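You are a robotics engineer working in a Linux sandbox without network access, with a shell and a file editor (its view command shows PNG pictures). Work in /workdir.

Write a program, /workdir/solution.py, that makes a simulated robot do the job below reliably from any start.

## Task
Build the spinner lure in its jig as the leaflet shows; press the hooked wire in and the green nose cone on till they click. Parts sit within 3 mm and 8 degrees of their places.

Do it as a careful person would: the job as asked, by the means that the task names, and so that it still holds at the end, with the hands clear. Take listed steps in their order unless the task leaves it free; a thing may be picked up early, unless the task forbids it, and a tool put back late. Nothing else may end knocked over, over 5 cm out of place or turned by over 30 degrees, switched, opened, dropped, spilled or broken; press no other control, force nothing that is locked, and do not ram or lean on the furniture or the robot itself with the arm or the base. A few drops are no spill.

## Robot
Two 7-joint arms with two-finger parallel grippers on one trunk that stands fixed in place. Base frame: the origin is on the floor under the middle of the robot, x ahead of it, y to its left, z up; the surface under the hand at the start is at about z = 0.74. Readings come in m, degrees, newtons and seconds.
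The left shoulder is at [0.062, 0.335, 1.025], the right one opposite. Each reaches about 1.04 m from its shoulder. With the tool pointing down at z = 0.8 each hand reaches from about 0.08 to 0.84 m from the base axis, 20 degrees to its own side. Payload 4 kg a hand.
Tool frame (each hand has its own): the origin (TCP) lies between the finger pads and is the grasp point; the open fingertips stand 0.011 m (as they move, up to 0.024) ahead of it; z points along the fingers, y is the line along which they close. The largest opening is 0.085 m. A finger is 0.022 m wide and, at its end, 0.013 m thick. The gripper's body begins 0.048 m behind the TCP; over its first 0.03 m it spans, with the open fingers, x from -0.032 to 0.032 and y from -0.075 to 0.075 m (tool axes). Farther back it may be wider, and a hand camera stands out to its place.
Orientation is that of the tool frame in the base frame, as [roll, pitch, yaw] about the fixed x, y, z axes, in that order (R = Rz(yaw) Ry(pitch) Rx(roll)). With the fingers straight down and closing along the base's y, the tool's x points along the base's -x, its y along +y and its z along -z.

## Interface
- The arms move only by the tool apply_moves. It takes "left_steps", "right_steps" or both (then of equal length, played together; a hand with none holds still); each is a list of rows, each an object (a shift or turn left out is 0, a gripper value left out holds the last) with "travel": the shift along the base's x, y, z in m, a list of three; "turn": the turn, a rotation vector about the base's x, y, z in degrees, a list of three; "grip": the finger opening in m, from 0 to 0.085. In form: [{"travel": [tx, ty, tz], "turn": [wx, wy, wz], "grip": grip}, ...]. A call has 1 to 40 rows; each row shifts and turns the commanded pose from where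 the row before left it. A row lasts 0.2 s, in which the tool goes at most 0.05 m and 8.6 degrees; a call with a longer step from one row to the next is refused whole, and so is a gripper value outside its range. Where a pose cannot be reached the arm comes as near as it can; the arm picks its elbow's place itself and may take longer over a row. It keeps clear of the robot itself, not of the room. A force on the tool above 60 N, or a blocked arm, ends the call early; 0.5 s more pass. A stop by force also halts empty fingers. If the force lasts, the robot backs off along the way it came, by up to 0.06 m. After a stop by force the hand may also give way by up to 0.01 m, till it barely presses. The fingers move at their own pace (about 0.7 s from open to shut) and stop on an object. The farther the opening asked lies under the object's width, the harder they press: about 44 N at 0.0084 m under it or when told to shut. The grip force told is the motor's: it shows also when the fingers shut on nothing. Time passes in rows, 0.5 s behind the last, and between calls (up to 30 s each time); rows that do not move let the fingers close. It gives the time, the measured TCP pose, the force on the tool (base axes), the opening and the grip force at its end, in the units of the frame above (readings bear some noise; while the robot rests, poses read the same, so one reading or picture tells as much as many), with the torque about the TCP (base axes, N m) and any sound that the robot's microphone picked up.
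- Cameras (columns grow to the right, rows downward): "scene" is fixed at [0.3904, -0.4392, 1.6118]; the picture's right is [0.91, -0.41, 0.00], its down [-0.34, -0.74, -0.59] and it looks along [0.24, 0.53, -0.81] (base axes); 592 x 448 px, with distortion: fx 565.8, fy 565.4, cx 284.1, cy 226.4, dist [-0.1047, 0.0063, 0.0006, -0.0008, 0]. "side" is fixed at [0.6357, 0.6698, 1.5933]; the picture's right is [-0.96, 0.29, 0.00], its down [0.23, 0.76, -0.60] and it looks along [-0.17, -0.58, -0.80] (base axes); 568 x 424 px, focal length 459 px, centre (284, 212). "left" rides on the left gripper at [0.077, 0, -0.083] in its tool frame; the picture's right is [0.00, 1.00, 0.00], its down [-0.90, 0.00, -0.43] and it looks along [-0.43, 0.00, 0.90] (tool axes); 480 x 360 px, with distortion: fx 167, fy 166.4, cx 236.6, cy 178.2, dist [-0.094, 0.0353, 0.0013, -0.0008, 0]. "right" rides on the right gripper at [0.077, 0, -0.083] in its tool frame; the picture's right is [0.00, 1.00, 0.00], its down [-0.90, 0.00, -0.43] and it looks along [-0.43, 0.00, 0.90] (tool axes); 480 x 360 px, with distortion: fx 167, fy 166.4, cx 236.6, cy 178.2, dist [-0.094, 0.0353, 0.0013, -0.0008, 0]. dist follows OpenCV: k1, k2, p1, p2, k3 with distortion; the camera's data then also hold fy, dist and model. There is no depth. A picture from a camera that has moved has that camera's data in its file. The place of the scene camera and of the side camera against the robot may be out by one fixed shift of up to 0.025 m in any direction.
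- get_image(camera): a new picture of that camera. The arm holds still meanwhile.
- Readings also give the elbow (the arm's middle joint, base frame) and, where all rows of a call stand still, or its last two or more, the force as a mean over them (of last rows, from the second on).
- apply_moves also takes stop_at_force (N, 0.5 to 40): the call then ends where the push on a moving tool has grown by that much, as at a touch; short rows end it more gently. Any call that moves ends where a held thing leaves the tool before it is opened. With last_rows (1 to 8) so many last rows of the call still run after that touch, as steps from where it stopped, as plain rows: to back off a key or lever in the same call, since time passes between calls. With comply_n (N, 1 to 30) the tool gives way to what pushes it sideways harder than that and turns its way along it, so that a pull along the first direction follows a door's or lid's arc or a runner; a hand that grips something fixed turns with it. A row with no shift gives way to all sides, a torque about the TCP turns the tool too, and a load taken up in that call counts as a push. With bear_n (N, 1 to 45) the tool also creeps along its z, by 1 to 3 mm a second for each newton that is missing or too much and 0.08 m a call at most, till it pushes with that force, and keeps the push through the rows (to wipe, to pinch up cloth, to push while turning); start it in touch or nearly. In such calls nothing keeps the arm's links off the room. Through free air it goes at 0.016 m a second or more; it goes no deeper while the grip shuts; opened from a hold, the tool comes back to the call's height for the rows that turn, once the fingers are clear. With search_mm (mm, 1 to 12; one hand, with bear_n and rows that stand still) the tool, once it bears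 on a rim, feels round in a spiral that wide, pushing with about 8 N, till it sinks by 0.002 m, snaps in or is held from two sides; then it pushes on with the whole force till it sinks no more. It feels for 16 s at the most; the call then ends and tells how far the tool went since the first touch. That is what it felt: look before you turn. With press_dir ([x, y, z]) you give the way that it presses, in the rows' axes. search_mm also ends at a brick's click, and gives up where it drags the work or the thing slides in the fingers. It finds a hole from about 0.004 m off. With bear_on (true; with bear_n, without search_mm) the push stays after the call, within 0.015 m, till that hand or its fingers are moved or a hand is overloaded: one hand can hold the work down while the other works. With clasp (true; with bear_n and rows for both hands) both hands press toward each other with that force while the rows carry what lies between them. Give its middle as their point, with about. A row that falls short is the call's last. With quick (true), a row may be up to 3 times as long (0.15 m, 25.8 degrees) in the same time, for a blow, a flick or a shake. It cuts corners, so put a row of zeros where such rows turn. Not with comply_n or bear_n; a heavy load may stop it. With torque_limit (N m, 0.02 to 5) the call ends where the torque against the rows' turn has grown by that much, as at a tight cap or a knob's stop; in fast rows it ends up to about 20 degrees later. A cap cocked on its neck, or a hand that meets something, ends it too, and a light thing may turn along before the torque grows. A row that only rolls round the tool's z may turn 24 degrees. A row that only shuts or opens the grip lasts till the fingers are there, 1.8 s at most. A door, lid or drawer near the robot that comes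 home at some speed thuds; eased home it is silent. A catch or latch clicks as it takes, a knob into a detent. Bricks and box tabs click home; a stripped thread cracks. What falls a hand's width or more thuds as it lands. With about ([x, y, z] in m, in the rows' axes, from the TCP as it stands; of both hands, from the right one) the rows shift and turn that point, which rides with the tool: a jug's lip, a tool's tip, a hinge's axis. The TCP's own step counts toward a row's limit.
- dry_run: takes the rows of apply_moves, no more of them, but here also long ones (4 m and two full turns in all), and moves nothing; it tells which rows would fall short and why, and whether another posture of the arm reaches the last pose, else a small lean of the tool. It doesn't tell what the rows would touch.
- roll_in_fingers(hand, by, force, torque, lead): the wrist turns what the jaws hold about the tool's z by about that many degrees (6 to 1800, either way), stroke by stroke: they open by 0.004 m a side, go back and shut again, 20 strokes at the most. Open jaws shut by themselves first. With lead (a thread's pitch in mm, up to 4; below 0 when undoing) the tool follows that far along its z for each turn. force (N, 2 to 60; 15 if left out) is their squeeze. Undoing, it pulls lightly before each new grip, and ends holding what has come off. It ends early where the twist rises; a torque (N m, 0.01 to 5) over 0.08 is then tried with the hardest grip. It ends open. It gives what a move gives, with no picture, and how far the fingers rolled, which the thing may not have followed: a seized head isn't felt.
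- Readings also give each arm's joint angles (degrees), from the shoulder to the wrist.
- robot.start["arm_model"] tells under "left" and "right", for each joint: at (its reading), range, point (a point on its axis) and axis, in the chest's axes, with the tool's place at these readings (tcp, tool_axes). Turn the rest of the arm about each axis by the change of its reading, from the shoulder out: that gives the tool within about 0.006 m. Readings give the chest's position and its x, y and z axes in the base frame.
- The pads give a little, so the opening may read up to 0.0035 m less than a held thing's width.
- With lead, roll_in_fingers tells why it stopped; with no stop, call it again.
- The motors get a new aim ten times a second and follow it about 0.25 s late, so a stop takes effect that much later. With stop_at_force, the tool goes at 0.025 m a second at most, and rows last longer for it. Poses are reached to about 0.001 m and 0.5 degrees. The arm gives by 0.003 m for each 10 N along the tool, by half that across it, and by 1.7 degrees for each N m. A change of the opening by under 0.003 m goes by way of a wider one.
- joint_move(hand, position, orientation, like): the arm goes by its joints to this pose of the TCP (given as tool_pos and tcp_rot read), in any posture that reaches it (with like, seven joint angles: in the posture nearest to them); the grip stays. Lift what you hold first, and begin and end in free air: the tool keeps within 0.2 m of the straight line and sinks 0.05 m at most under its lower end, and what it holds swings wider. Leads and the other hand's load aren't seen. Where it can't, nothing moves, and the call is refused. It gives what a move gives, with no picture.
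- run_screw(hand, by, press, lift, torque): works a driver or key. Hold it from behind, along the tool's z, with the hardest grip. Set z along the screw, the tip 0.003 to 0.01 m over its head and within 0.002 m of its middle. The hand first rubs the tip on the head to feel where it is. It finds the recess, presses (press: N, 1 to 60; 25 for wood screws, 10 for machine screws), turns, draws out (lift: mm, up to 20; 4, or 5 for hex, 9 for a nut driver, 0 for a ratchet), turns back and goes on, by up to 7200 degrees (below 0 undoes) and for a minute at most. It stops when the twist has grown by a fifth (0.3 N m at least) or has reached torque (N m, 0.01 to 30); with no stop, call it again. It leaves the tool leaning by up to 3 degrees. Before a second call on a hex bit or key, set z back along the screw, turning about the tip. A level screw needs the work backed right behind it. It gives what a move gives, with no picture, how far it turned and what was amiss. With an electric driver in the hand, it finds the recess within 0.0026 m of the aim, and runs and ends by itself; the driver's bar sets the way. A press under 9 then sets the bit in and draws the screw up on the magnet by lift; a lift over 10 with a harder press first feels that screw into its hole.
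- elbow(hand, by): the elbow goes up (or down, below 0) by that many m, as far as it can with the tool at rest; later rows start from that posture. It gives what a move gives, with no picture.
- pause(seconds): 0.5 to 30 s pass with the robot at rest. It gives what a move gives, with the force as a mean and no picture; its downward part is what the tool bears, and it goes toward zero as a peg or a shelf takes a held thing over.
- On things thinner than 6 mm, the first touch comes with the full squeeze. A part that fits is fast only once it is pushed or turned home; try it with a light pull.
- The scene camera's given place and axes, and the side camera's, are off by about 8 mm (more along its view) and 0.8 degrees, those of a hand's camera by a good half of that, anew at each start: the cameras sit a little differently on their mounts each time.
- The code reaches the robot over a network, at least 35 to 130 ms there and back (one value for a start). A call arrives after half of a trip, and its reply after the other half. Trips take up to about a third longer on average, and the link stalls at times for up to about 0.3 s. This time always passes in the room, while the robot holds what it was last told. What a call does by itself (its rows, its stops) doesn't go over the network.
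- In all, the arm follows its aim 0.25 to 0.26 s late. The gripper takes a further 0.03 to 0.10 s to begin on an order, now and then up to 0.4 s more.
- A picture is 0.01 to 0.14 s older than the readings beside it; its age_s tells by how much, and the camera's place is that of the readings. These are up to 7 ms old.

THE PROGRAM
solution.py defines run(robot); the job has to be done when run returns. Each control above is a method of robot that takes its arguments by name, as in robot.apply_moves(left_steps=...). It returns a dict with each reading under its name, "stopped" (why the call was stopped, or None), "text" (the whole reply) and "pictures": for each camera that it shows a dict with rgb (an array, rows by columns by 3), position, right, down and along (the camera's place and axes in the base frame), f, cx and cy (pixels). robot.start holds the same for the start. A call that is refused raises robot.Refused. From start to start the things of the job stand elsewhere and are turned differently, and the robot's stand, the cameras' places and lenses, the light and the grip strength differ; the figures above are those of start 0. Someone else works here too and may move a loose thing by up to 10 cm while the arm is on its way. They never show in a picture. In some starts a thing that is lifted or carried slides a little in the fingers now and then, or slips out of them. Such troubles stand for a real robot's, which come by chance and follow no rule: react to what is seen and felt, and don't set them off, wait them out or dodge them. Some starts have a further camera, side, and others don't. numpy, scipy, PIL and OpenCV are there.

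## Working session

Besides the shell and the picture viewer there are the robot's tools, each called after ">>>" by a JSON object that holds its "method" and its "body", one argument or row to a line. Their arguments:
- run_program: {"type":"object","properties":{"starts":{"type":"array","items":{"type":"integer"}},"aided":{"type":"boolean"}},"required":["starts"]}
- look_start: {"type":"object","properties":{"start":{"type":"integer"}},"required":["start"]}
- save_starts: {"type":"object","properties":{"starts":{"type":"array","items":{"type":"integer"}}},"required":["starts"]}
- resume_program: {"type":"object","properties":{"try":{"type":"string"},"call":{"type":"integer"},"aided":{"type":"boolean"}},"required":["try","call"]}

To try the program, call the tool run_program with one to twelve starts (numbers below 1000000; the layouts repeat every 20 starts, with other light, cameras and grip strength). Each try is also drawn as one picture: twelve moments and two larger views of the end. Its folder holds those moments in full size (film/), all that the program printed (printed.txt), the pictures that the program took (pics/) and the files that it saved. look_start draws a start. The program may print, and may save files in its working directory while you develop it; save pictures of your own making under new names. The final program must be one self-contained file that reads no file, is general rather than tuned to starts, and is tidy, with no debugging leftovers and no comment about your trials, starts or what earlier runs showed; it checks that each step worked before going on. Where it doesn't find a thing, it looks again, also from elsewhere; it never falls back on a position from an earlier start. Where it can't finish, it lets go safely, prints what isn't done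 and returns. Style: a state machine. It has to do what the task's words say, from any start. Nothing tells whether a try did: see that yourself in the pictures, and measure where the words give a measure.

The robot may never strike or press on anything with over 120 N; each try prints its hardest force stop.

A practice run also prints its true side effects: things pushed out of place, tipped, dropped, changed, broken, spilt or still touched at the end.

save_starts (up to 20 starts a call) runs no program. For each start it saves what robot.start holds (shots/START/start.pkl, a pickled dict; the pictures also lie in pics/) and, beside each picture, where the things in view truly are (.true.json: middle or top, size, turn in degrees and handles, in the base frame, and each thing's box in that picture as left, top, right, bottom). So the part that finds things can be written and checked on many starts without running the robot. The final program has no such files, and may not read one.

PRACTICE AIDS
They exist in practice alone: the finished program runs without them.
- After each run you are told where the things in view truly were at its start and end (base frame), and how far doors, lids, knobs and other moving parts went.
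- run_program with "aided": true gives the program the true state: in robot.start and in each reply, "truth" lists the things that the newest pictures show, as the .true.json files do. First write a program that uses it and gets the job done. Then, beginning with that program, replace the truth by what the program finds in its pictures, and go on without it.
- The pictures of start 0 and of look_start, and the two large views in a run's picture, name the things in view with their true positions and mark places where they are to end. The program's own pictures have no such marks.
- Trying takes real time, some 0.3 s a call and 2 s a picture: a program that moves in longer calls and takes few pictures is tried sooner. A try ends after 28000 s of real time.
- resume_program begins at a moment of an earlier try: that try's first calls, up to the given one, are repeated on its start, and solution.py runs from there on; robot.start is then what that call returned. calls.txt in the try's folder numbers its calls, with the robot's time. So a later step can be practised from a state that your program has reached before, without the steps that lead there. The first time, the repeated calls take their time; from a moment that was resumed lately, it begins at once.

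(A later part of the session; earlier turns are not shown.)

```bash
cd /workdir/dev; cat c_view.py d_fixed.py
```

```text
# -------------------------------------------------------------------- cameras

class View:
    """A picture with its camera's model. A hand's camera sits where its arm's lens says."""

    def __init__(self, picture, arm=None):
        self.rgb = picture["rgb"].astype(np.float32)
        self.focal = np.array([picture["f"], picture.get("fy", picture["f"])])
        self.centre = np.array([picture["cx"], picture["cy"]]) - 0.5
        self.dist = np.array(picture.get("dist", np.zeros(5)), float)
        self.given = Pose(picture["position"], frame(picture["along"], picture["right"]))
        self.arm, self.free, self.maps = arm, (None, None), {}
        if arm is not None:
            self.tool, self.gap = arm.pose, arm.gap
            self.other_arm = arm.other.shape()

    @property
    def camera(self):
        return self.given if self.arm is None else self.tool @ self.arm.lens

    def from_tool(self, tool):
        """What this camera would have in view with the tool elsewhere."""
        self.open_room()
        view = copy.copy(self)
        view.tool, view.other_arm = tool, self.arm.other.shape()
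        return view

    def distorted(self, xy):
        k1, k2, p1, p2, k3 = self.dist
        x, y = xy[..., 0], xy[..., 1]
        r = x * x + y * y
        gain = 1 + r * (k1 + r * (k2 + r * k3))
        return np.stack([x * gain + 2 * p1 * x * y + p2 * (r + 2 * x * x),
                         y * gain + p1 * (r + 2 * y * y) + 2 * p2 * x * y], -1)

    def project(self, points, camera=None):
        local = (camera or self.camera).into(points)
        xy = local[..., :2] / np.maximum(local[..., 2:], 1e-4)
        return self.distorted(np.clip(xy, -2.2, 2.2)) * self.focal + self.centre

    def rays(self, pixels):
        target = (np.asarray(pixels, float) - self.centre) / self.focal
        xy = target.copy()
        for _ in range(12):
            xy += 0.8 * (target - self.distorted(xy))
        return unit(np.concatenate([xy, np.ones_like(xy[..., :1])], -1) @ self.camera.R.T)

    def on_plane(self, pixels, z):
        rays, origin = self.rays(pixels), self.camera.p
        return origin + rays * (z - origin[2]) / np.minimum(rays[..., 2:], -1e-6)

    def hand_mask(self):
        """The pixels that the camera's own hand covers."""
        half, tip = self.gap / 2, tip_reach(self.gap)
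        pieces = [[(0.038, y, z) for y in (-0.04, 0.04) for z in (-0.052, -0.085)]]
        for s in (-1, 1):
            pieces.append([(x, s * (half + y), tip - z) for x in (-0.011, 0.011) for y in (0, 0.008) for z in (0, 0.04)]
                          + [(x, s * (half + 0.015), tip - 0.03) for x in (-0.009, 0.009)])
            pieces.append([(x, s * (half + y), tip - z) for x in (-0.014, 0.019)
                           for y, z in ((0.002, 0.04), (0.014, 0.035), (0.03, 0.05))]
                          + [(0.02, s * y, -0.07) for y in (0.004, 0.05)] + [(0.0, s * 0.075, -0.06)])
        mask = np.zeros(self.rgb.shape[:2], np.uint8)
        for piece in pieces:
            corners = self.project(np.array(piece), self.arm.lens)
            cv2.fillConvexPoly(mask, cv2.convexHull(np.round(corners).astype(np.int32)), 1)
        return mask

    def open_room(self):
        """For each pixel, how far off the camera's own hand and the picture's border are."""
        if self.free[0] is not self.arm.lens:
            hidden = self.hand_mask()
            hidden[0], hidden[-1], hidden[:, 0], hidden[:, -1] = 1, 1, 1, 1
            self.free = (self.arm.lens, cv2.distanceTransform(1 - hidden, cv2.DIST_L2, 3))
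        return self.free[1]

    def sees(self, points, margin=3, solid=True):
        """Which points are in the picture, not behind its hand, nor (if solid) the other arm or a leaflet."""
        local = self.camera.into(points)
        ahead = (local[..., 2] > 0.02) & (norm(local[..., :2]) < 2.1 * local[..., 2])
        clear = ahead & (sample(self.open_room(), self.project(points)) > margin)
        if solid and clear.any():
            balls, fingers = self.other_arm
            spots, centres = local[clear], self.camera.into(balls[:, :3])
            nearest = unit(spots) @ centres.T
            along = np.clip(nearest, 0, norm(spots)[:, None])
            hidden = np.any(np.sum(centres ** 2, 1) - 2 * along * nearest + along ** 2 < balls[:, 3] ** 2, -1)
            for box in (*fingers, *self.arm.room.screens.values()):
                hidden |= behind_box(self.camera.p, points[clear], *box)
            clear[clear.copy()] = ~hidden
        return clear

    def scale(self, points):
        """Pixels to the metre at these points."""
        return self.focal[0] / np.maximum(self.camera.into(points)[..., 2], 0.02)

    def map(self, maker):
        """A map that is worked out from this picture, once."""
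        if maker not in self.maps:
            self.maps[maker] = maker(self.rgb).astype(np.float32)
        return self.maps[maker]


def sample(image, pixels):
    """The picture's values at any places, between its pixels too."""
    flat = np.asarray(pixels, np.float32).reshape(-1, 2)
    if len(flat) == 0:
        return np.zeros((*np.shape(pixels)[:-1], *image.shape[2:]), np.float32)
    padded = np.resize(flat, (-(-len(flat) // 512), 512, 2))
    values = cv2.remap(image, padded, None, cv2.INTER_LINEAR, borderMode=cv2.BORDER_REPLICATE)
    return values.reshape(-1, *image.shape[2:])[:len(flat)].reshape(*np.shape(pixels)[:-1], *image.shape[2:])


def outline_normals(view, points, tangents, outward):
    """An outline's pixels, and the outward normals there, in a picture."""
    pixels = view.project(points)
    normals = unit(view.project(points + 1e-4 * tangents) - pixels)[:, ::-1] * [1, -1]
    side = np.sum(normals * (view.project(points + 1e-4 * outward) - pixels), 1)
    return pixels, normals * np.where(side < 0, -1, 1)[:, None]


def profiles(image, pixels, normals, reach):
    """The picture along each normal in half pixels, smoothed a little along the outline."""
    steps = np.arange(-reach, reach + 0.01, 0.5)
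    lines = pixels[:, None] + steps[:, None] * normals[:, None]
    sideways = normals[:, None, ::-1] * [0.7, -0.7]
    return steps, np.mean([sample(image, lines + k * sideways) for k in (-1, 0, 1)], 0)


def peaks(steps, scores):
    """Where each row of scores is highest, between the steps too, and how high it is."""
    best = np.clip(scores.argmax(1), 1, scores.shape[1] - 2)
    a, b, c = (scores[np.arange(len(best)), best + k] for k in (-1, 0, 1))
    shift = np.clip(0.5 * (a - c) / np.minimum(a - 2 * b + c, -1e-9), -1, 1)
    return steps[best] + shift * (steps[1] - steps[0]), b


def falling_edges(image, pixels, normals, reach):
    """The places near an outline where a picture falls most steeply outward, and by how much."""
    steps, values = profiles(image, pixels, normals, reach + 1.5)
    fall = values[:, :-6] + values[:, 1:-5] + values[:, 2:-4] - values[:, 4:-2] - values[:, 5:-1] - values[:, 6:]
    offsets, strength = peaks(steps[3:-3], fall / 3)
    return pixels + offsets[:, None] * normals, strength


def blur(image, sigma):
    return cv2.GaussianBlur(image, (0, 0), sigma)


def climb(score, pose, spread, rounds=12, count=250):
    """Search round a pose, along and about its own axes, for the one that scores best."""
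    random = np.random.default_rng(1)
    mean, cover = np.zeros(6), np.diag(np.square(spread))
    best = (-np.inf, pose)
    for _ in range(rounds):
        steps = random.multivariate_normal(mean, cover, count)
        steps[0] = mean
        places, axes = pose.out(steps[:, :3]), pose.R @ Rotation.from_rotvec(steps[:, 3:]).as_matrix()
        scores = score(places, axes)
        top = np.argsort(-scores)[:count // 8]
        if scores[top[0]] > best[0]:
            best = (scores[top[0]], Pose(places[top[0]], axes[top[0]]))
        mean = steps[top].mean(0)
        cover = 0.3 * cover + 0.8 * np.cov(steps[top].T)
    return best


def placed(points, places, axes):
    """Model points at many poses."""
    return places[:, None] + points @ axes.transpose(0, 2, 1)


def fit(views, pose, match, reaches, slack, start=None):
    """Move a model till its points lie on the marks that match() finds for them in the pictures.

    match(view, pose, reach) gives model points, their marks, the normals there and weights.
    slack is how far the model may well be off the pose, along and about its own axes.
    Gives the pose, and the weight of the marks that agree with it in each picture.
    """
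    start = pose.inv() @ (start or pose)
    x = np.r_[start.p, Rotation.from_matrix(start.R).as_rotvec()]

    def moved(x):
        return pose @ Pose(x[:3], rotvec(x[3:]))

    def misfit(x):
        return [np.sum((view.project(moved(x).out(points)) - marks) * normals, 1)
                for view, (points, marks, normals, _) in zip(views, found)]

    for reach in reaches:
        found = [match(view, moved(x), reach) for view in views]
        weights = np.concatenate([f[3] for f in found])
        for width in np.array([1.0, 0.5, 0.3, 0.25]) * max(reach, 1.6):
            error = np.concatenate(misfit(x))
            J = np.column_stack([np.concatenate(misfit(x + 1e-5 * e)) - error for e in np.eye(6)]) / 1e-5
            trust = weights / (1 + (error / width) ** 2) ** 2
            prior = 1 / np.square(slack)
            x = x - np.linalg.solve(J.T @ (J * trust[:, None]) + np.diag(prior), J.T @ (trust * error) + prior * x)
    return moved(x), np.array([np.sum(f[3] * (np.abs(error) < 0.9)) for f, error in zip(found, misfit(x))])


# ------------------------------------- the board, the jig and the leaflets
# The board's and the jig's frames lie in their tops, with y along their length.
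# A leaflet's frame lies in the middle of its foot, with x pointing to its back.

BOARD_SIZE = np.array([0.22, 0.32, 0.009])
HOLDER_SIZE, HOLDER_PLACE = np.array([0.025, 0.05, 0.034]), np.array([0.055, 0.105, 0.017])
PLATE_SIZE, JIG_HEIGHT = np.array([0.09, 0.12, 0.0144]), 0.052
LEAFLET_SIZE, LEAFLET_LEAN = np.array([0.17, 0.42, 0.30]), turn(EY, 28)


def warmth(rgb):
    return (rgb[..., 0] - rgb[..., 2]) / (rgb.sum(-1) + 20)


def lightness(rgb):
    return np.log((blur(rgb.min(-1), 0.7) + 5) / (np.median(rgb.min(-1)) + 5))


def level_grid(low, high, z, step):
    x, y = np.meshgrid(np.arange(low[0], high[0], step), np.arange(low[1], high[1], step), indexing="ij")
    return np.stack([x, y, np.full(x.shape, z)], -1)


def mosaic(views, maker, grid, least=0.3):
    """The mean of a map over the pictures that see each point of a grid; near pictures count more."""
    total, count = 0, 0
    for view in views:
        seen = view.sees(grid, 5) * np.clip(view.scale(grid) / 800, 0, 1) ** 2
        total, count = total + seen * sample(view.map(maker), view.project(grid)), count + seen
    return (total / (count + least)).astype(np.float32)


def summits(image, apart, count):
    """Rows and columns of the highest local peaks."""
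    places = np.argwhere((image == ndimage.maximum_filter(image, 2 * apart + 1)) & (image > 0))
    return places[np.argsort(-image[tuple(places.T)])[:count]]


def rectangle(size, count):
    """Points round a level rectangle, with their tangents and outward normals."""
    spread = np.linspace(-0.47, 0.47, count)[:, None]
    sides = [(EX, EY), (EY, EX), (-EX, EY), (-EY, EX)]
    points = np.vstack([(out / 2 + spread * along) * [*size[:2], 0] for out, along in sides])
    return points, np.repeat([s[1] for s in sides], count, 0), np.repeat([s[0] for s in sides], count, 0)


def find_edges(image, grid, sides, headings, count):
    """Poses, the best first, at which a mosaic falls outward over all the sides (points, normals) of a shape."""
    step = grid[1, 0, 0] - grid[0, 0, 0]
    half = int(max(norm(points).max() for points, _ in sides) / step) + 5

    def fall(points, outward, R):
        kernel = np.zeros((2 * half + 1, 2 * half + 1), np.float32)
        for offset in (-3, -2, -1, 1, 2, 3):
            cells = np.round((points / step + offset * outward) @ R.T).astype(int) + half
            np.add.at(kernel, (cells[:, 0], cells[:, 1]), -np.sign(offset) / (3 * len(points)))
        return cv2.filter2D(image, -1, kernel)

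    scores = np.array([np.min([fall(*side, turn(UP, heading)) for side in sides], 0) for heading in headings])
    return [(Pose(grid[row, column], turn(UP, headings[scores[:, row, column].argmax()])), scores[:, row, column].max())
            for row, column in summits(scores.max(0), half // 2, count)]


def find_rectangles(image, grid, size, count):
    points, _, outward = rectangle(size, 30)
    return find_edges(image, grid, list(zip(np.split(points, 4), np.split(outward, 4))), range(-90, 90, 5), count)


def find_board(views, table_z):
    """The top of the wooden board that has the size of the lure's parts board, or None."""
    grid = level_grid((0.05, -0.9), (1.0, 0.9), table_z + BOARD_SIZE[2], 0.005)
    found = find_rectangles(mosaic(views, warmth, grid, 0.01), grid, BOARD_SIZE, 1)
    return found[0][0] if found and found[0][1] > 0.05 else None


def calibrate(arm, views, board):
    """Fit the board's top and the lens's place on the hand to the board's edges in several views."""
    points, tangents, outward = rectangle(BOARD_SIZE, 40)
    prior = np.r_[np.full(3, 0.006), np.full(3, 0.012), 0.1]

    def model(x):
        return board.nudged([*x[:2], 0, 0, 0, x[2]]), LENS.nudged(x[3:9])

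    x = np.zeros(10)
    for reach in (12, 8, 4, 2.5, 2):
        top, arm.lens = model(x)
        found = []
        for view in views:
            spots, out = top.out(points), outward @ top.R.T
            keep = np.flatnonzero(view.sees(spots, 3 + int(reach)) & (np.sum((view.camera.p - spots) * out, 1) < 0.01))
            if len(keep):
                pixels, normals = outline_normals(view, spots[keep], tangents[keep] @ top.R.T, out[keep])
                edges, strength = falling_edges(view.rgb[..., 0] - view.rgb[..., 2], pixels, normals, reach)
                good = strength > 0.4 * np.median(strength)
                found.append((view, keep[good], edges[good], normals[good]))

        def misfit(x):
            top, lens = model(x)
            return np.concatenate([np.sum((view.project(top.out(points[keep]), view.tool @ lens) - edges) * normals, 1)
                                   + x[9] for view, keep, edges, normals in found] + [0.3 * x[3:] / prior])

        x = least_squares(misfit, x, loss="cauchy", f_scale=max(0.3, reach / 8), x_scale=1e-3, max_nfev=25).x
    top, arm.lens = model(x)
    return top, np.median(np.abs(misfit(x)))


def shade(rgb):
    return -rgb.mean(-1)


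def match_plate(view, jig, reach):
    """The outline of the jig's dark plate: its top's far edges and its foot's near ones."""
    points, tangents, outward = rectangle(PLATE_SIZE, 20)
    eye = jig.into(view.camera.p)
    near = np.sum((eye - points) * outward, 1) > 0
    points = points + np.outer(np.where(near, 0.003, PLATE_SIZE[2]) - JIG_HEIGHT, UP)
    crossings = points + (eye - points) * (np.linspace(-0.035, 0, 8)[:, None, None] - points[:, 2:]) / (eye[2] - points[:, 2:])
    keep = view.sees(jig.out(points), 3 + reach) & ~np.all(np.abs(crossings[..., :2]) < [0.014, 0.029], -1).any(0)
    pixels, normals = outline_normals(view, jig.out(points[keep]), tangents[keep] @ jig.R.T, outward[keep] @ jig.R.T)
    edges, strength = falling_edges(view.map(shade), pixels, normals, reach)
    contrast = strength / (10 - sample(view.map(shade), edges))
    return points[keep], edges, normals, np.clip(contrast / 0.15 - 0.4, 0, 1) * np.where(near[keep], 0.4, 1)


def fit_jig(views, jig, slack=0.003):
    """The jig's pose near a guess, and how much of its outline the pictures show there."""
    reaches = (8, 4, 2, 1.5) if slack > 0.004 else (4, 2, 1.5)
    jig, agreeing = fit(views, jig, match_plate, reaches, [slack, slack, 1e-4, 1e-5, 1e-5, 15 * slack])
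    return jig, agreeing.sum() / 40


def find_jig(views, table_z):
    """The jig's pose, or None."""
    grid = level_grid((0.1, -0.7), (0.9, 0.7), table_z + 0.008, 0.004)
    found = find_rectangles(-mosaic(views, lightness, grid, 0.01), grid, PLATE_SIZE, 3)
    fits = [fit_jig(views, pose.moved((JIG_HEIGHT - 0.008) * UP), 0.008) for pose, score in found if score > 0.12]
    jig, seen = max(fits, key=lambda result: result[1], default=(None, 0))
    return jig if seen > 0.8 else None


def find_leaflets(views, table_z):
    """The poses of the leaflets that stand on the table, facing the robot."""
    _, width, height = LEAFLET_SIZE
    face = LEAFLET_LEAN[:, 2]
    foot = np.outer(np.linspace(-0.48, 0.48, 24), width * EY)
    flank = np.outer(np.linspace(0.03, 0.6, 6), height * face)
    points = np.vstack([foot, flank + width / 2 * EY, flank - width / 2 * EY])
    inside = points + 0.008 * np.repeat([face, -EY, EY], [24, 6, 6], 0)
    outside = points + 0.010 * np.repeat([-EX, EY, -EY], [24, 6, 6], 0)
    grid = level_grid((0.3, -1.1), (1.15, 0.8), table_z, 0.006)
    leaflets = []
    for seed, _ in find_edges(mosaic(views, lightness, grid, 0.01), grid, [(foot, -EX)], range(-44, 45, 4), 8):
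        seen = np.array([view.sees(seed.out(points), 6) for view in views])
        seen = seen / np.maximum(seen.sum(0), 1)

        def score(places, axes):
            falls = sum(weight * np.clip(sample(view.map(lightness), view.project(placed(inside, places, axes)))
                                         - sample(view.map(lightness), view.project(placed(outside, places, axes))),
                                         -0.6, 0.6) for view, weight in zip(views, seen))
            return np.sqrt(np.clip(falls[:, :24].mean(1), 0, 1) * np.clip(falls[:, 24:].mean(1) + 0.02, 0, 1))

        best, pose = climb(score, seed, [0.008, 0.05, 0, 0, 0, 0.04], 8, 160)
        leaflets.append((best, pose))
    kept = []
    for best, pose in sorted(leaflets, key=lambda result: -result[0]):
        if best > 0.2 and all(norm(pose.p - other.p) > 0.3 for other in kept):
            kept.append(pose)
    return kept


def find_holder(views, board):
    """The wooden block on the board: it stands in one of two corners, and has a dark slot."""
    slot = np.outer(np.linspace(-0.012, 0.012, 7), EY) + HOLDER_SIZE[2] / 2 * UP
    places = [board @ Pose(HOLDER_PLACE * [side, side, 1]) for side in (1, -1)]
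    return min(places, key=lambda place: mosaic(views, lightness, place.out(slot)).mean())


class Ground:
    """The stretch of table round the parts board and the jig, where loose parts may lie."""

    def __init__(self, board, jig, table_z):
        self.table_z = table_z
        self.low = np.minimum(board.p[:2] - [0.3, 0.33], jig.p[:2] - 0.2)
        self.high = np.maximum(board.p[:2] + [0.33, 0.3], jig.p[:2] + 0.2)

    def grid(self, height, step=0.002):
        return level_grid(self.low, self.high, self.table_z + height, step)

    def under(self, z):
        """The height of the table or of the board, whichever is nearer."""
        return self.table_z + BOARD_SIZE[2] * (z > self.table_z + BOARD_SIZE[2] / 2)
```

```bash
cd /workdir/dev; cat e_wire.py f_parts.py g_propeller.py
```

```text
# ------------------------------------------------------------ the hooked wire
# Its frame has the origin in the collar, z toward the tip and x toward the hook's point.

WIRE_RADIUS, COLLAR_RADIUS, COLLAR_HALF = 0.0015, 0.006, 0.007
WIRE_TIP, WIRE_FOOT, BEND = 0.1145, -0.0605, 0.013


def wire_sketch():
    """Points along the wire's middle with their tangents, the shaft's first."""
    knee = WIRE_FOOT + WIRE_RADIUS + BEND
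    shaft = np.r_[np.arange(knee + 0.004, -0.01, 0.004), np.arange(0.012, WIRE_TIP - 0.001, 0.004)]
    leg = np.arange(knee + 0.004, -0.013, 0.004)
    bend = np.radians(np.arange(0, 181, 15))
    points = np.vstack([np.outer(shaft, UP), np.outer(leg, UP) + 2 * BEND * EX,
                        np.column_stack([BEND - BEND * np.cos(bend), 0 * bend, knee - BEND * np.sin(bend)])])
    tangents = np.vstack([np.tile(UP, (len(shaft) + len(leg), 1)),
                          np.column_stack([np.sin(bend), 0 * bend, -np.cos(bend)])])
    return points, tangents, len(shaft)


WIRE_POINTS, WIRE_TANGENTS, SHAFT_POINTS = wire_sketch()
WIRE_BALLS = np.vstack([np.column_stack([WIRE_POINTS, np.full(len(WIRE_POINTS), 0.002)]),
                        [[0, 0, z, COLLAR_RADIUS + 0.001] for z in (-0.004, 0.004)],
                        [[0, 0, WIRE_TIP - 0.001, 0.002], [2 * BEND, 0, -0.012, 0.002]]])


def shifted(image, dx, dy):
    return cv2.warpAffine(image, np.array([[1, 0, dx], [0, 1, dy]], float), image.shape[1::-1],
                          borderMode=cv2.BORDER_REPLICATE)


def stands_out(core, one_side, other_side):
    """How much a thing differs, in the same way, from what lies on both sides of it."""
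    return np.sqrt(np.clip(np.sum((core - one_side) * (core - other_side), -1), 0, None)) / (core.mean(-1) + 25)


def ridges(image, signs, full):
    """Where a picture has a thin line that differs from both of its sides in one of the given ways."""
    image, best = blur(image, 0.6), 0
    for direction in range(0, 180, 30):
        for width in (2.0, 3.2):
            dx, dy, _ = width * level(direction)
            one, other = image - shifted(image, dx, dy), image - shifted(image, -dx, -dy)
            for sign in signs:
                best = np.maximum(best, np.minimum(sign * one, sign * other))
    lines = np.clip((best / (image + 25) - 0.025) / full, 0, 1)
    return blur(lines, 0.8) * 0.6 + blur(lines, 2.0)


def white_lines(rgb):
    return ridges(rgb.min(-1), [1], 0.15)


def any_lines(rgb):
    return ridges(rgb.mean(-1), [1, -1], 0.1)


def darkness(rgb):
    """Where the picture is a dark grey, against what lies round about."""
    bright = blur(rgb.max(-1), 0.8)
    ground = blur(cv2.morphologyEx(bright, cv2.MORPH_CLOSE, np.ones((21, 21))), 2)
    return np.clip((0.85 - (bright + 5) / (ground + 5)) / 0.35, 0, 1)


def wire_score(views, pose, lines=white_lines):
    """A measure, for poses near the given one, of how well the pictures show the wire there."""
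    points = np.vstack([WIRE_POINTS[::2], [[0, 0, z] for z in (-0.004, 0, 0.004)]])
    weights = np.r_[np.ones(len(points) - 3), np.full(3, 3.0)]
    seen = [weights * view.sees(pose.out(points)) for view in views]

    def score(places, axes):
        total = np.zeros(len(places))
        for view, weight in zip(views, seen):
            if weight.any():
                pixels = view.project(placed(points, places, axes))
                total += np.hstack([sample(view.map(lines), pixels[:, :-3]),
                                    sample(view.map(darkness), pixels[:, -3:])]) @ weight
        return total / max(np.sum(seen), min(1.5, 0.35 * len(views) ** 2) * weights.sum())

    return score


def match_wire(view, pose, reach):
    sideways = unit(np.cross(UP, pose.into(view.camera.p)))
    points = np.vstack([WIRE_POINTS, np.zeros((2, 3))])
    tangents = np.vstack([WIRE_TANGENTS, UP, sideways])
    radii = np.r_[np.full(len(WIRE_POINTS), WIRE_RADIUS), COLLAR_RADIUS, COLLAR_HALF]
    weights = np.r_[np.ones(len(WIRE_POINTS)), 3, 6]
    keep = view.sees(pose.out(points), 4)
    spots, tangents = pose.out(points[keep]), tangents[keep] @ pose.R.T
    pixels, normals = outline_normals(view, spots, tangents, tangents)
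    half = (radii[keep] * view.scale(spots))[:, None, None]
    steps = np.arange(-reach - 0.5, reach + 0.51, 0.5)
    way = normals[:, None]

    def band(offset):
        middle = pixels[:, None] + (steps[:, None] + offset) * way
        return np.mean([sample(view.rgb, middle + k * way[..., ::-1] * [0.8, -0.8]) for k in (-1, 1)], 0)

    inner = np.maximum(0.4 * half, half - 1.1)
    core, sides = (band(-inner) + band(inner)) / 2, (band(-half - 1.1), band(half + 1.1))
    lighter = 2 * core.min(-1) > (sides[0] + sides[1]).min(-1)
    expected = np.where((radii[keep] == WIRE_RADIUS)[:, None], lighter | (pose.z[2] > 0.4), ~lighter)
    offsets, strength = peaks(steps, stands_out(core, *sides) * np.where(expected, 1, 0.4))
    return points[keep], pixels + offsets[:, None] * normals, normals, weights[keep] * np.clip(strength / 0.1 - 0.7, 0, 1)


def fit_wire(views, pose, shift=0.005, turns=(4, 4, 15)):
    """The wire's pose near a guess, and how well the pictures bear it out. Lying, it shines; upright, it may not."""
    spread = np.r_[shift * np.ones(3), np.radians(turns)]
    lines = any_lines if pose.z[2] > 0.4 else white_lines
    score = wire_score(views, pose, lines)

    def held_back(places, axes):
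        return score(places, axes) - 0.005 * np.sum((pose.into(places) / spread[:3]) ** 2, 1)

    found, _ = fit(views, pose, match_wire, (2.5, 1.5, 1.5), spread, climb(held_back, pose, spread)[1])
    return found, wire_score(views, found, lines)(found.p[None], found.R[None])[0]


def find_wire(views, ground):
    """Look for the wire where it lies: a dark collar with a thin shaft and a hook on it."""
    grid = ground.grid(0.010)
    dark = mosaic(views, darkness, grid)
    blobs = blur(dark, 2) - blur(dark, 5)
    results = []
    for row, column in summits(blobs, 9, 6):
        collar = grid[row, column]
        tries = [(collar + rise * UP, frame(level(heading) + slope * UP, level(heading + side)))
                 for heading in range(0, 360, 3) for side in (90, -90)
                 for rise in (-0.004, 0.005) for slope in (-0.12, 0, 0.12)]
        places, axes = (np.array(a) for a in zip(*tries))
        near = [view for view in views if view.sees(collar[None])[0]]
        scores = np.concatenate([wire_score(near, Pose(collar, axes[i]))(places[i:i + 60], axes[i:i + 60])
                                 for i in range(0, len(places), 60)])
        results.append((scores.max(), Pose(places[scores.argmax()], axes[scores.argmax()])))
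    results.sort(key=lambda result: -result[0])
    return max((fit_wire(views, pose) for _, pose in results[:2]), key=lambda result: result[1], default=(None, 0))


def shaft_offset(view, wire, lowest):
    """Where a picture shows the standing wire's bare shaft: a level direction, the offset along it, and a weight."""
    points = wire.out(np.outer(np.arange(max(lowest, WIRE_TIP - 0.04), WIRE_TIP - 0.0015, 0.001), UP))
    sideways = unit(np.cross(wire.z, view.camera.p - points[0]))
    points = points[view.sees(points, 4)]
    if len(points) < 3:
        return sideways, 0.0, 0.0
    steps = np.arange(-6, 6.01, 0.25) * MM
    beside = WIRE_RADIUS + 1.3 / view.scale(points[0])

    def band(offset):
        return sample(view.rgb, view.project(points[:, None] + (steps[:, None] + offset) * sideways))

    sides = band(-beside), band(beside)
    plain = np.minimum(np.mean([stands_out(band(k * MM), *sides) for k in (-0.8, 0, 0.8)], 0), 0.3).mean(0)
    offsets, strength = peaks(steps, (ndimage.gaussian_filter1d(plain, 1.5) * np.exp(-(steps / 0.008) ** 2))[None])
    return sideways, offsets[0], float(np.clip(strength[0] / 0.04 - 0.5, 0, 1))


def fit_shaft(views, wire, lowest):
    """The standing wire, shifted to where the pictures show its shaft above a height in its frame."""
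    ways, offsets, weights = (np.array(a) for a in zip(*(shaft_offset(view, wire, lowest) for view in views)))
    weighted = ways.T * weights
    return wire.moved(np.linalg.solve(weighted @ ways + 0.05 * np.eye(3), weighted @ offsets)), weights.sum()


# ------------------------------------------------------------ the round parts
# A part's frame has the origin at half its height and z along its bore, toward its top.

def sphere_directions(count):
    z = np.linspace(1, -1, count)
    around = 2.399963 * np.arange(count)
    return np.column_stack([np.sqrt(1 - z * z) * np.cos(around), np.sqrt(1 - z * z) * np.sin(around), z])


AXES = sphere_directions(700)
NUDGES = np.vstack([sphere_directions(30) * size for size in (0.3, 0.65, 1)])


def touching_planes(view, part, near):
    """Planes through the camera that touch the part's outline: normals, offsets and pixels to the metre."""
    if not view.sees(near[None], 0, solid=False)[0]:
        return None
    patches, scale = view.map(part.patches), view.scale(near)
    rays = np.array([level(a)[:2] for a in range(0, 360, 6)])
    inside = np.round(view.project(near) + np.vstack([rays * r * part.reach * scale for r in (0.2, 0.5, 0.8)]))
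    counts = np.bincount(sample(patches, inside).astype(int))[1:]
    if counts.sum() < 15:
        return None
    patch = (patches == counts.argmax() + 1).astype(np.uint8)
    hull = cv2.convexHull(cv2.findNonZero(patch))
    cv2.fillConvexPoly(patch, hull, 1)
    middle = np.argwhere(patch).mean(0)[::-1]
    steps = np.arange(0, 2.5 * part.reach * scale, 0.25)
    length = 0.25 * sample(patch.astype(np.float32), middle + steps[:, None] * rays[:, None]).sum(1)
    edges, strength = falling_edges(view.map(part.tinted), middle + (length[:, None] + 0.4) * rays, rays, 2)
    length = ndimage.gaussian_filter1d(ndimage.median_filter(norm(edges - middle), 3, mode="wrap"), 0.8, mode="wrap")
    edges = middle + length[:, None] * rays
    spots = view.camera.p + view.rays(edges) * norm(near - view.camera.p)
    good = view.sees(spots, 1) & (strength > 0.25 * np.median(strength))
    good = ndimage.minimum_filter1d(good, 3, mode="wrap")
    outward = rays[::2]
    farthest = (outward @ edges.T).argmax(1)
    outward, marks = outward[good[farthest]], edges[farthest[good[farthest]]]
    normals = unit(np.cross(view.rays(marks + outward[:, ::-1] * [-1, 1]), view.rays(marks)))
    return normals, normals @ view.camera.p, np.full(len(normals), scale)


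def brightness(rgb):
    return rgb.max(-1)


def bore_evidence(view, part, middles, axes):
    """How plainly a picture shows the bore's dark mouth where each pose has it."""
    facing = np.sum(axes * unit(view.camera.p - middles), 1)
    mouths = view.project(middles + axes * (np.sign(facing) * (part.half - 0.002))[:, None])
    ring = np.array([level(a)[:2] for a in range(0, 360, 45)]) * view.scale(middles[0])
    bright = view.map(brightness)
    typical = np.percentile(sample(bright, view.project(middles[0]) + np.vstack([ring * 0.003, ring * 0.005])), 60)
    values = np.clip(sample(bright, mouths[:, None] + np.vstack([ring * 0.001, ring * 0.004])) / (typical + 1), 0, 1)
    contrast = np.sort(values[:, 8:])[:, 1:5].mean(1) - values[:, :8].mean(1)
    shown = np.clip(np.abs(facing) * 4 - 1.4, 0, 1) * ((facing < 0) | part.bored_through)
    return (np.clip(contrast, 0, 1) - 0.08) * shown


def fit_round(views, part, guess, slack, firmness=0.0):
    """A round part's pose from its outlines and bore, and the share of the outlines that agrees.

    slack is how far the guess may be off along its axes. With no firmness the part may lie
    any way, and upright is likeliest; else its bore keeps near that of the guess.
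    """
    found = [(view, touching_planes(view, part, guess.p)) for view in views]
    found = [(view, planes) for view, planes in found if planes is not None and len(planes[0]) >= 8]
    if not found:
        return guess, 0.0
    normals, offsets, scales = (np.concatenate(a) for a in zip(*(planes for _, planes in found)))
    J = np.column_stack([normals * scales[:, None], np.ones(len(scales))])
    prior = np.zeros((4, 4))
    prior[:3, :3], prior[3, 3] = guess.R @ np.diag(1 / np.square(slack * np.ones(3))) @ guess.R.T, 10

    def judged(axes):
        wanted = (offsets - normals @ guess.p - part.extent(axes @ normals.T)) * scales
        trust = np.ones_like(wanted)
        for width in (2.0, 0.8, 0.5, 0.5):
            weighted = trust[:, :, None] * J
            x = np.linalg.solve(weighted.transpose(0, 2, 1) @ J + prior, (wanted[:, None] @ weighted)[:, 0, :, None])[..., 0]
            error = wanted - x @ J.T
            trust = 1 / (1 + (error / width) ** 2)
        middles = guess.p + x[:, :3]
        cost = 0.25 * np.sum(np.log1p((error / 0.5) ** 2), 1) + np.sum(x @ prior * x, 1)
        cost -= 15 * sum(np.minimum(view.scale(guess.p) / 1000, 1.5) ** 2 * bore_evidence(view, part, middles, axes)
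                         for view, _ in found)
        cost += firmness * (angle(axes, guess.z) / 10) ** 2 if firmness else 6 * (axes[:, 2] < -0.5)
        return cost, middles, np.mean(np.abs(error) < 0.7, 1)

    axes = np.vstack([guess.z, AXES[AXES @ (guess.z if firmness else UP)
                                    > (0.6 if firmness else -0.05 if part.reversible else -2)]])
    for spread in (0.08, 0.025, 0):
        cost, middles, shares = judged(axes)
        best = cost.argmin()
        axes = unit(axes[best] + spread * np.vstack([np.zeros(3), NUDGES]))
    pose, share = Pose(middles[best], swing(guess.z, axes[0]) @ guess.R), shares[best]
    likeliest = guess.z if firmness else UP
    plain, middles, shares = judged(likeliest[None])
    if plain[0] < cost[best] + 2.5 or angle(pose.z, likeliest) < (5 if firmness else 12):
        pose, share = Pose(middles[0], swing(guess.z, likeliest) @ guess.R), shares[0]
    return pose, share * len(found) / max(len(found), sum(view.sees(pose.p[None], 8)[0] for view in views))


def find_round(views, part, ground):
    """The places where the part may lie, each with a measure of how well it fits, the best first."""
    grid = ground.grid(0.015)
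    spots = blur(mosaic(views, part.coloured, grid), 3)
    results = []
    for row, column in summits(spots, 8, 4):
        if spots[row, column] > 0.1:
            pose, share = fit_round(views, part, Pose(grid[row, column]), 0.015)
            if share and -0.002 < pose.p[2] - ground.table_z - 0.005 < 0.03:
                results.append((pose, share))
    return sorted(results, key=lambda result: -result[1])


def pale_on_green(rgb):
    return rgb[..., 0] / (rgb[..., 1] + 10)


def fit_eye(views, pose, half):
    """A cone's pose with x in the plane of its eye, from the pictures that look along the cone."""
    above = [view for view in views if angle(view.camera.p - pose.p, pose.z) < 28 and view.sees(pose.p[None], 0)[0]]
    if not above:
        return pose
    ring = np.array([0.003 * bearing(0, slant) + (half + 0.003) * UP for slant in np.linspace(-90, 90, 9)])
    points, weights = np.vstack([ring, ring + 0.002 * EY, ring - 0.002 * EY]), np.repeat([1, -0.5, -0.5], len(ring))
    places = pose.out(level_grid((-0.0012, -0.0012), (0.0013, 0.0013), 0, 0.0003).reshape(-1, 3))

    def score(axes):
        spots = placed(points, places, axes[None])
        return sum(view.scale(pose.p) ** 3 * sample(view.map(pale_on_green), view.project(spots)) @ weights
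                   for view in above).max()

    turns = [pose.R @ turn(UP, heading) for heading in range(-90, 90)]
    return Pose(pose.p, turns[ndimage.gaussian_filter1d([score(axes) for axes in turns], 8, mode="wrap").argmax()])


# -------------------------------------------------------------- the propeller
# Its frame has x along the blades.

HUB_RADIUS, HUB_HALF, BLADE_TIP, BLADE_PITCH = 0.006, 0.007, 0.0283, 28


def blade_outline():
    """Points round the edges of both blades, with their tangents."""
    half = np.array([(8, 4.2), (11, 5.2), (14, 6.2), (17, 7.1), (20, 7.8), (23, 6.7), (25.6, 4.9), (27.5, 2.3)]) * MM
    flat = np.vstack([half, (BLADE_TIP, 0), half[::-1] * [1, -1]])
    blade = np.column_stack([flat, np.zeros(len(flat))]) @ turn(EX, BLADE_PITCH).T
    tangents = unit(np.gradient(blade, axis=0))
    return np.vstack([blade, blade * [-1, -1, 1]]), np.vstack([tangents, tangents * [-1, -1, 1]])


BLADE_POINTS, BLADE_TANGENTS = blade_outline()
CIRCLE = np.array([level(a) for a in range(0, 360, 30)])
SECTIONS = np.eye(8)[[0] * 6 + [1] * 5 + [2] * 6 + [3] * 6 + [4] * 5 + [5] * 6
                     + [6, 6, 7, 7, 7, 6] * 2 + [6, 7, 7] * 2 + [7] * 6]


def edge_field(rgb):
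    """For each pixel, how plainly an edge runs there, as a vector at twice the angle of its normal."""
    smooth = blur(rgb, 0.6)
    dx, dy = (cv2.Scharr(smooth, -1, *order) / 32 for order in ((1, 0), (0, 1)))
    field = np.stack([np.mean(dx * dx - dy * dy, -1), np.mean(2 * dx * dy, -1)], -1)
    field /= (blur(smooth.mean(-1), 2)[..., None] + 20) ** 2
    field /= norm(field)[..., None] + 0.035 ** 2
    grey = np.clip((0.5 - np.ptp(smooth, axis=-1) / (smooth.max(-1) + 10)) / 0.2, 0, 1)
    return field * ndimage.maximum_filter(grey, 3)[..., None]


def doubled(tangents):
    x, y = tangents[..., 0], tangents[..., 1]
    return np.stack([y * y - x * x, -2 * x * y], -1) / np.maximum(x * x + y * y, 1e-18)[..., None]


def propeller_outline(eye, places, axes):
    """The edges that an eye sees of the propeller at many poses: points and tangents in its frame."""
    toward = unit(np.einsum("ni,nij->nj", eye - places, axes))
    face, aside = np.outer(np.sign(toward[:, 2]) * HUB_HALF, UP)[:, None], unit(np.cross(UP, toward))[:, None]
    flank = [side * HUB_RADIUS * aside + z * UP for side in (-1, 1) for z in (-0.004, 0, 0.004)]
    points = np.concatenate([BLADE_POINTS + 0 * face, face + HUB_RADIUS * CIRCLE, face * 0.65 + 0.0023 * CIRCLE[::2],
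                             *flank], 1)
    return points, np.vstack([BLADE_TANGENTS, np.cross(UP, CIRCLE), np.cross(UP, CIRCLE[::2]), np.tile(UP, (6, 1))])


def propeller_score(views, pose):
    """A measure, for poses near the given one, of how well the pictures show the propeller there."""
    seen = [view.sees(pose.out(propeller_outline(view.camera.p, pose.p[None], pose.R[None])[0][0]), 2)
            * min(view.scale(pose.p) / 1000, 1.5) for view in views]
    weights = np.sum(seen, 0) @ SECTIONS + 1

    def score(places, axes):
        total = np.zeros((len(places), len(weights)))
        for view, weight in zip(views, seen):
            if weight.any():
                points, tangents = propeller_outline(view.camera.p, places, axes)
                pixels = view.project(placed(points, places, axes))
                steps = view.project(placed(points + 1e-4 * tangents, places, axes)) - pixels
                total += np.sum(sample(view.map(edge_field), pixels) * doubled(steps), -1) * weight @ SECTIONS
        return np.exp(np.log(np.maximum((total + 0.2) / weights, -0.1) + 0.15).mean(1)) - 0.15

    return score


def distinctness(views, pose):
    """How much better the propeller fits at a pose than slid along its blades, as it would on a straight edge."""
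    slides = np.array([0, -0.014, -0.007, 0.007, 0.014])
    scores = propeller_score(views, pose)(pose.out(np.outer(slides, EX)), np.tile(pose.R, (5, 1, 1)))
    return scores[0] - scores[1:].mean()


def fit_propeller(views, pose, shift=0.002, lean=5, roll=8):
    """The propeller's pose near a guess, and how well the pictures bear it out."""
    spread = np.r_[shift * np.ones(3), np.radians([roll, lean, lean])]
    _, pose = climb(propeller_score(views, pose), pose, spread, 7, 160)
    _, pose = climb(propeller_score(views, pose), pose, spread / 3, 7, 120)
    return (pose if pose.z[2] > 0 else pose @ Pose([0, 0, 0], turn(EX, 180))), distinctness(views, pose)


def find_propeller(views, ground):
    """Look for the propeller where it lies: two blade outlines and a hub's."""
    step = 0.0015
    grid = ground.grid(0.012, step)
    field, count = 0, 0.3
    for view in views:
        seen = view.sees(grid, 5) * np.clip(view.scale(grid) / 800, 0, 1) ** 2
        field, count = field + seen[..., None] * edge_field(sample(view.rgb, view.project(grid))), count + seen
    field = blur((field / count[..., None]).astype(np.float32), 0.8)
    rows, columns = field.shape[:2]
    field = np.pad(field, ((22, 22), (22, 22), (0, 0))).transpose(2, 0, 1).copy()

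    def response(points, tangents):
        cells = np.round(points[:, :2] / step).astype(int) + 22
        total = sum(a * field[0, r:r + rows, c:c + columns] + b * field[1, r:r + rows, c:c + columns]
                    for (r, c), (a, b) in zip(cells, doubled(tangents[:, 1::-1]).tolist()))
        return cv2.dilate(np.clip(total / len(points), 0, 1), np.ones((3, 3)))

    points, tangents = propeller_outline(UP, np.zeros((1, 3)), np.eye(3)[None])
    headings = np.arange(0, 180, 10)
    scores = np.array([np.prod([response(points[0, section] @ turn(UP, h).T, tangents[section] @ turn(UP, h).T) + 0.04
                                for section in SECTIONS.T > 0], 0) for h in headings])
    results = []
    for row, column in summits(blur(scores.max(0), 1), 8, 7):
        start = Pose(grid[row, column], turn(UP, headings[scores[:, row, column].argmax()]))
        near = [view for view in views if view.sees(start.p[None])[0]]
        for roll in (0, 45, -45, 90):
            pose = start @ Pose([0, 0, 0], turn(EX, roll))
            _, pose = climb(propeller_score(near, pose), pose, [0.002, 0.002, 0.003, 0.25, 0.12, 0.12], 4, 100)
            results.append((distinctness(near, pose), pose))
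    results.sort(key=lambda result: -result[0])
    return max((fit_propeller(views, pose) for _, pose in results[:3]), key=lambda result: result[1], default=(None, 0))
```

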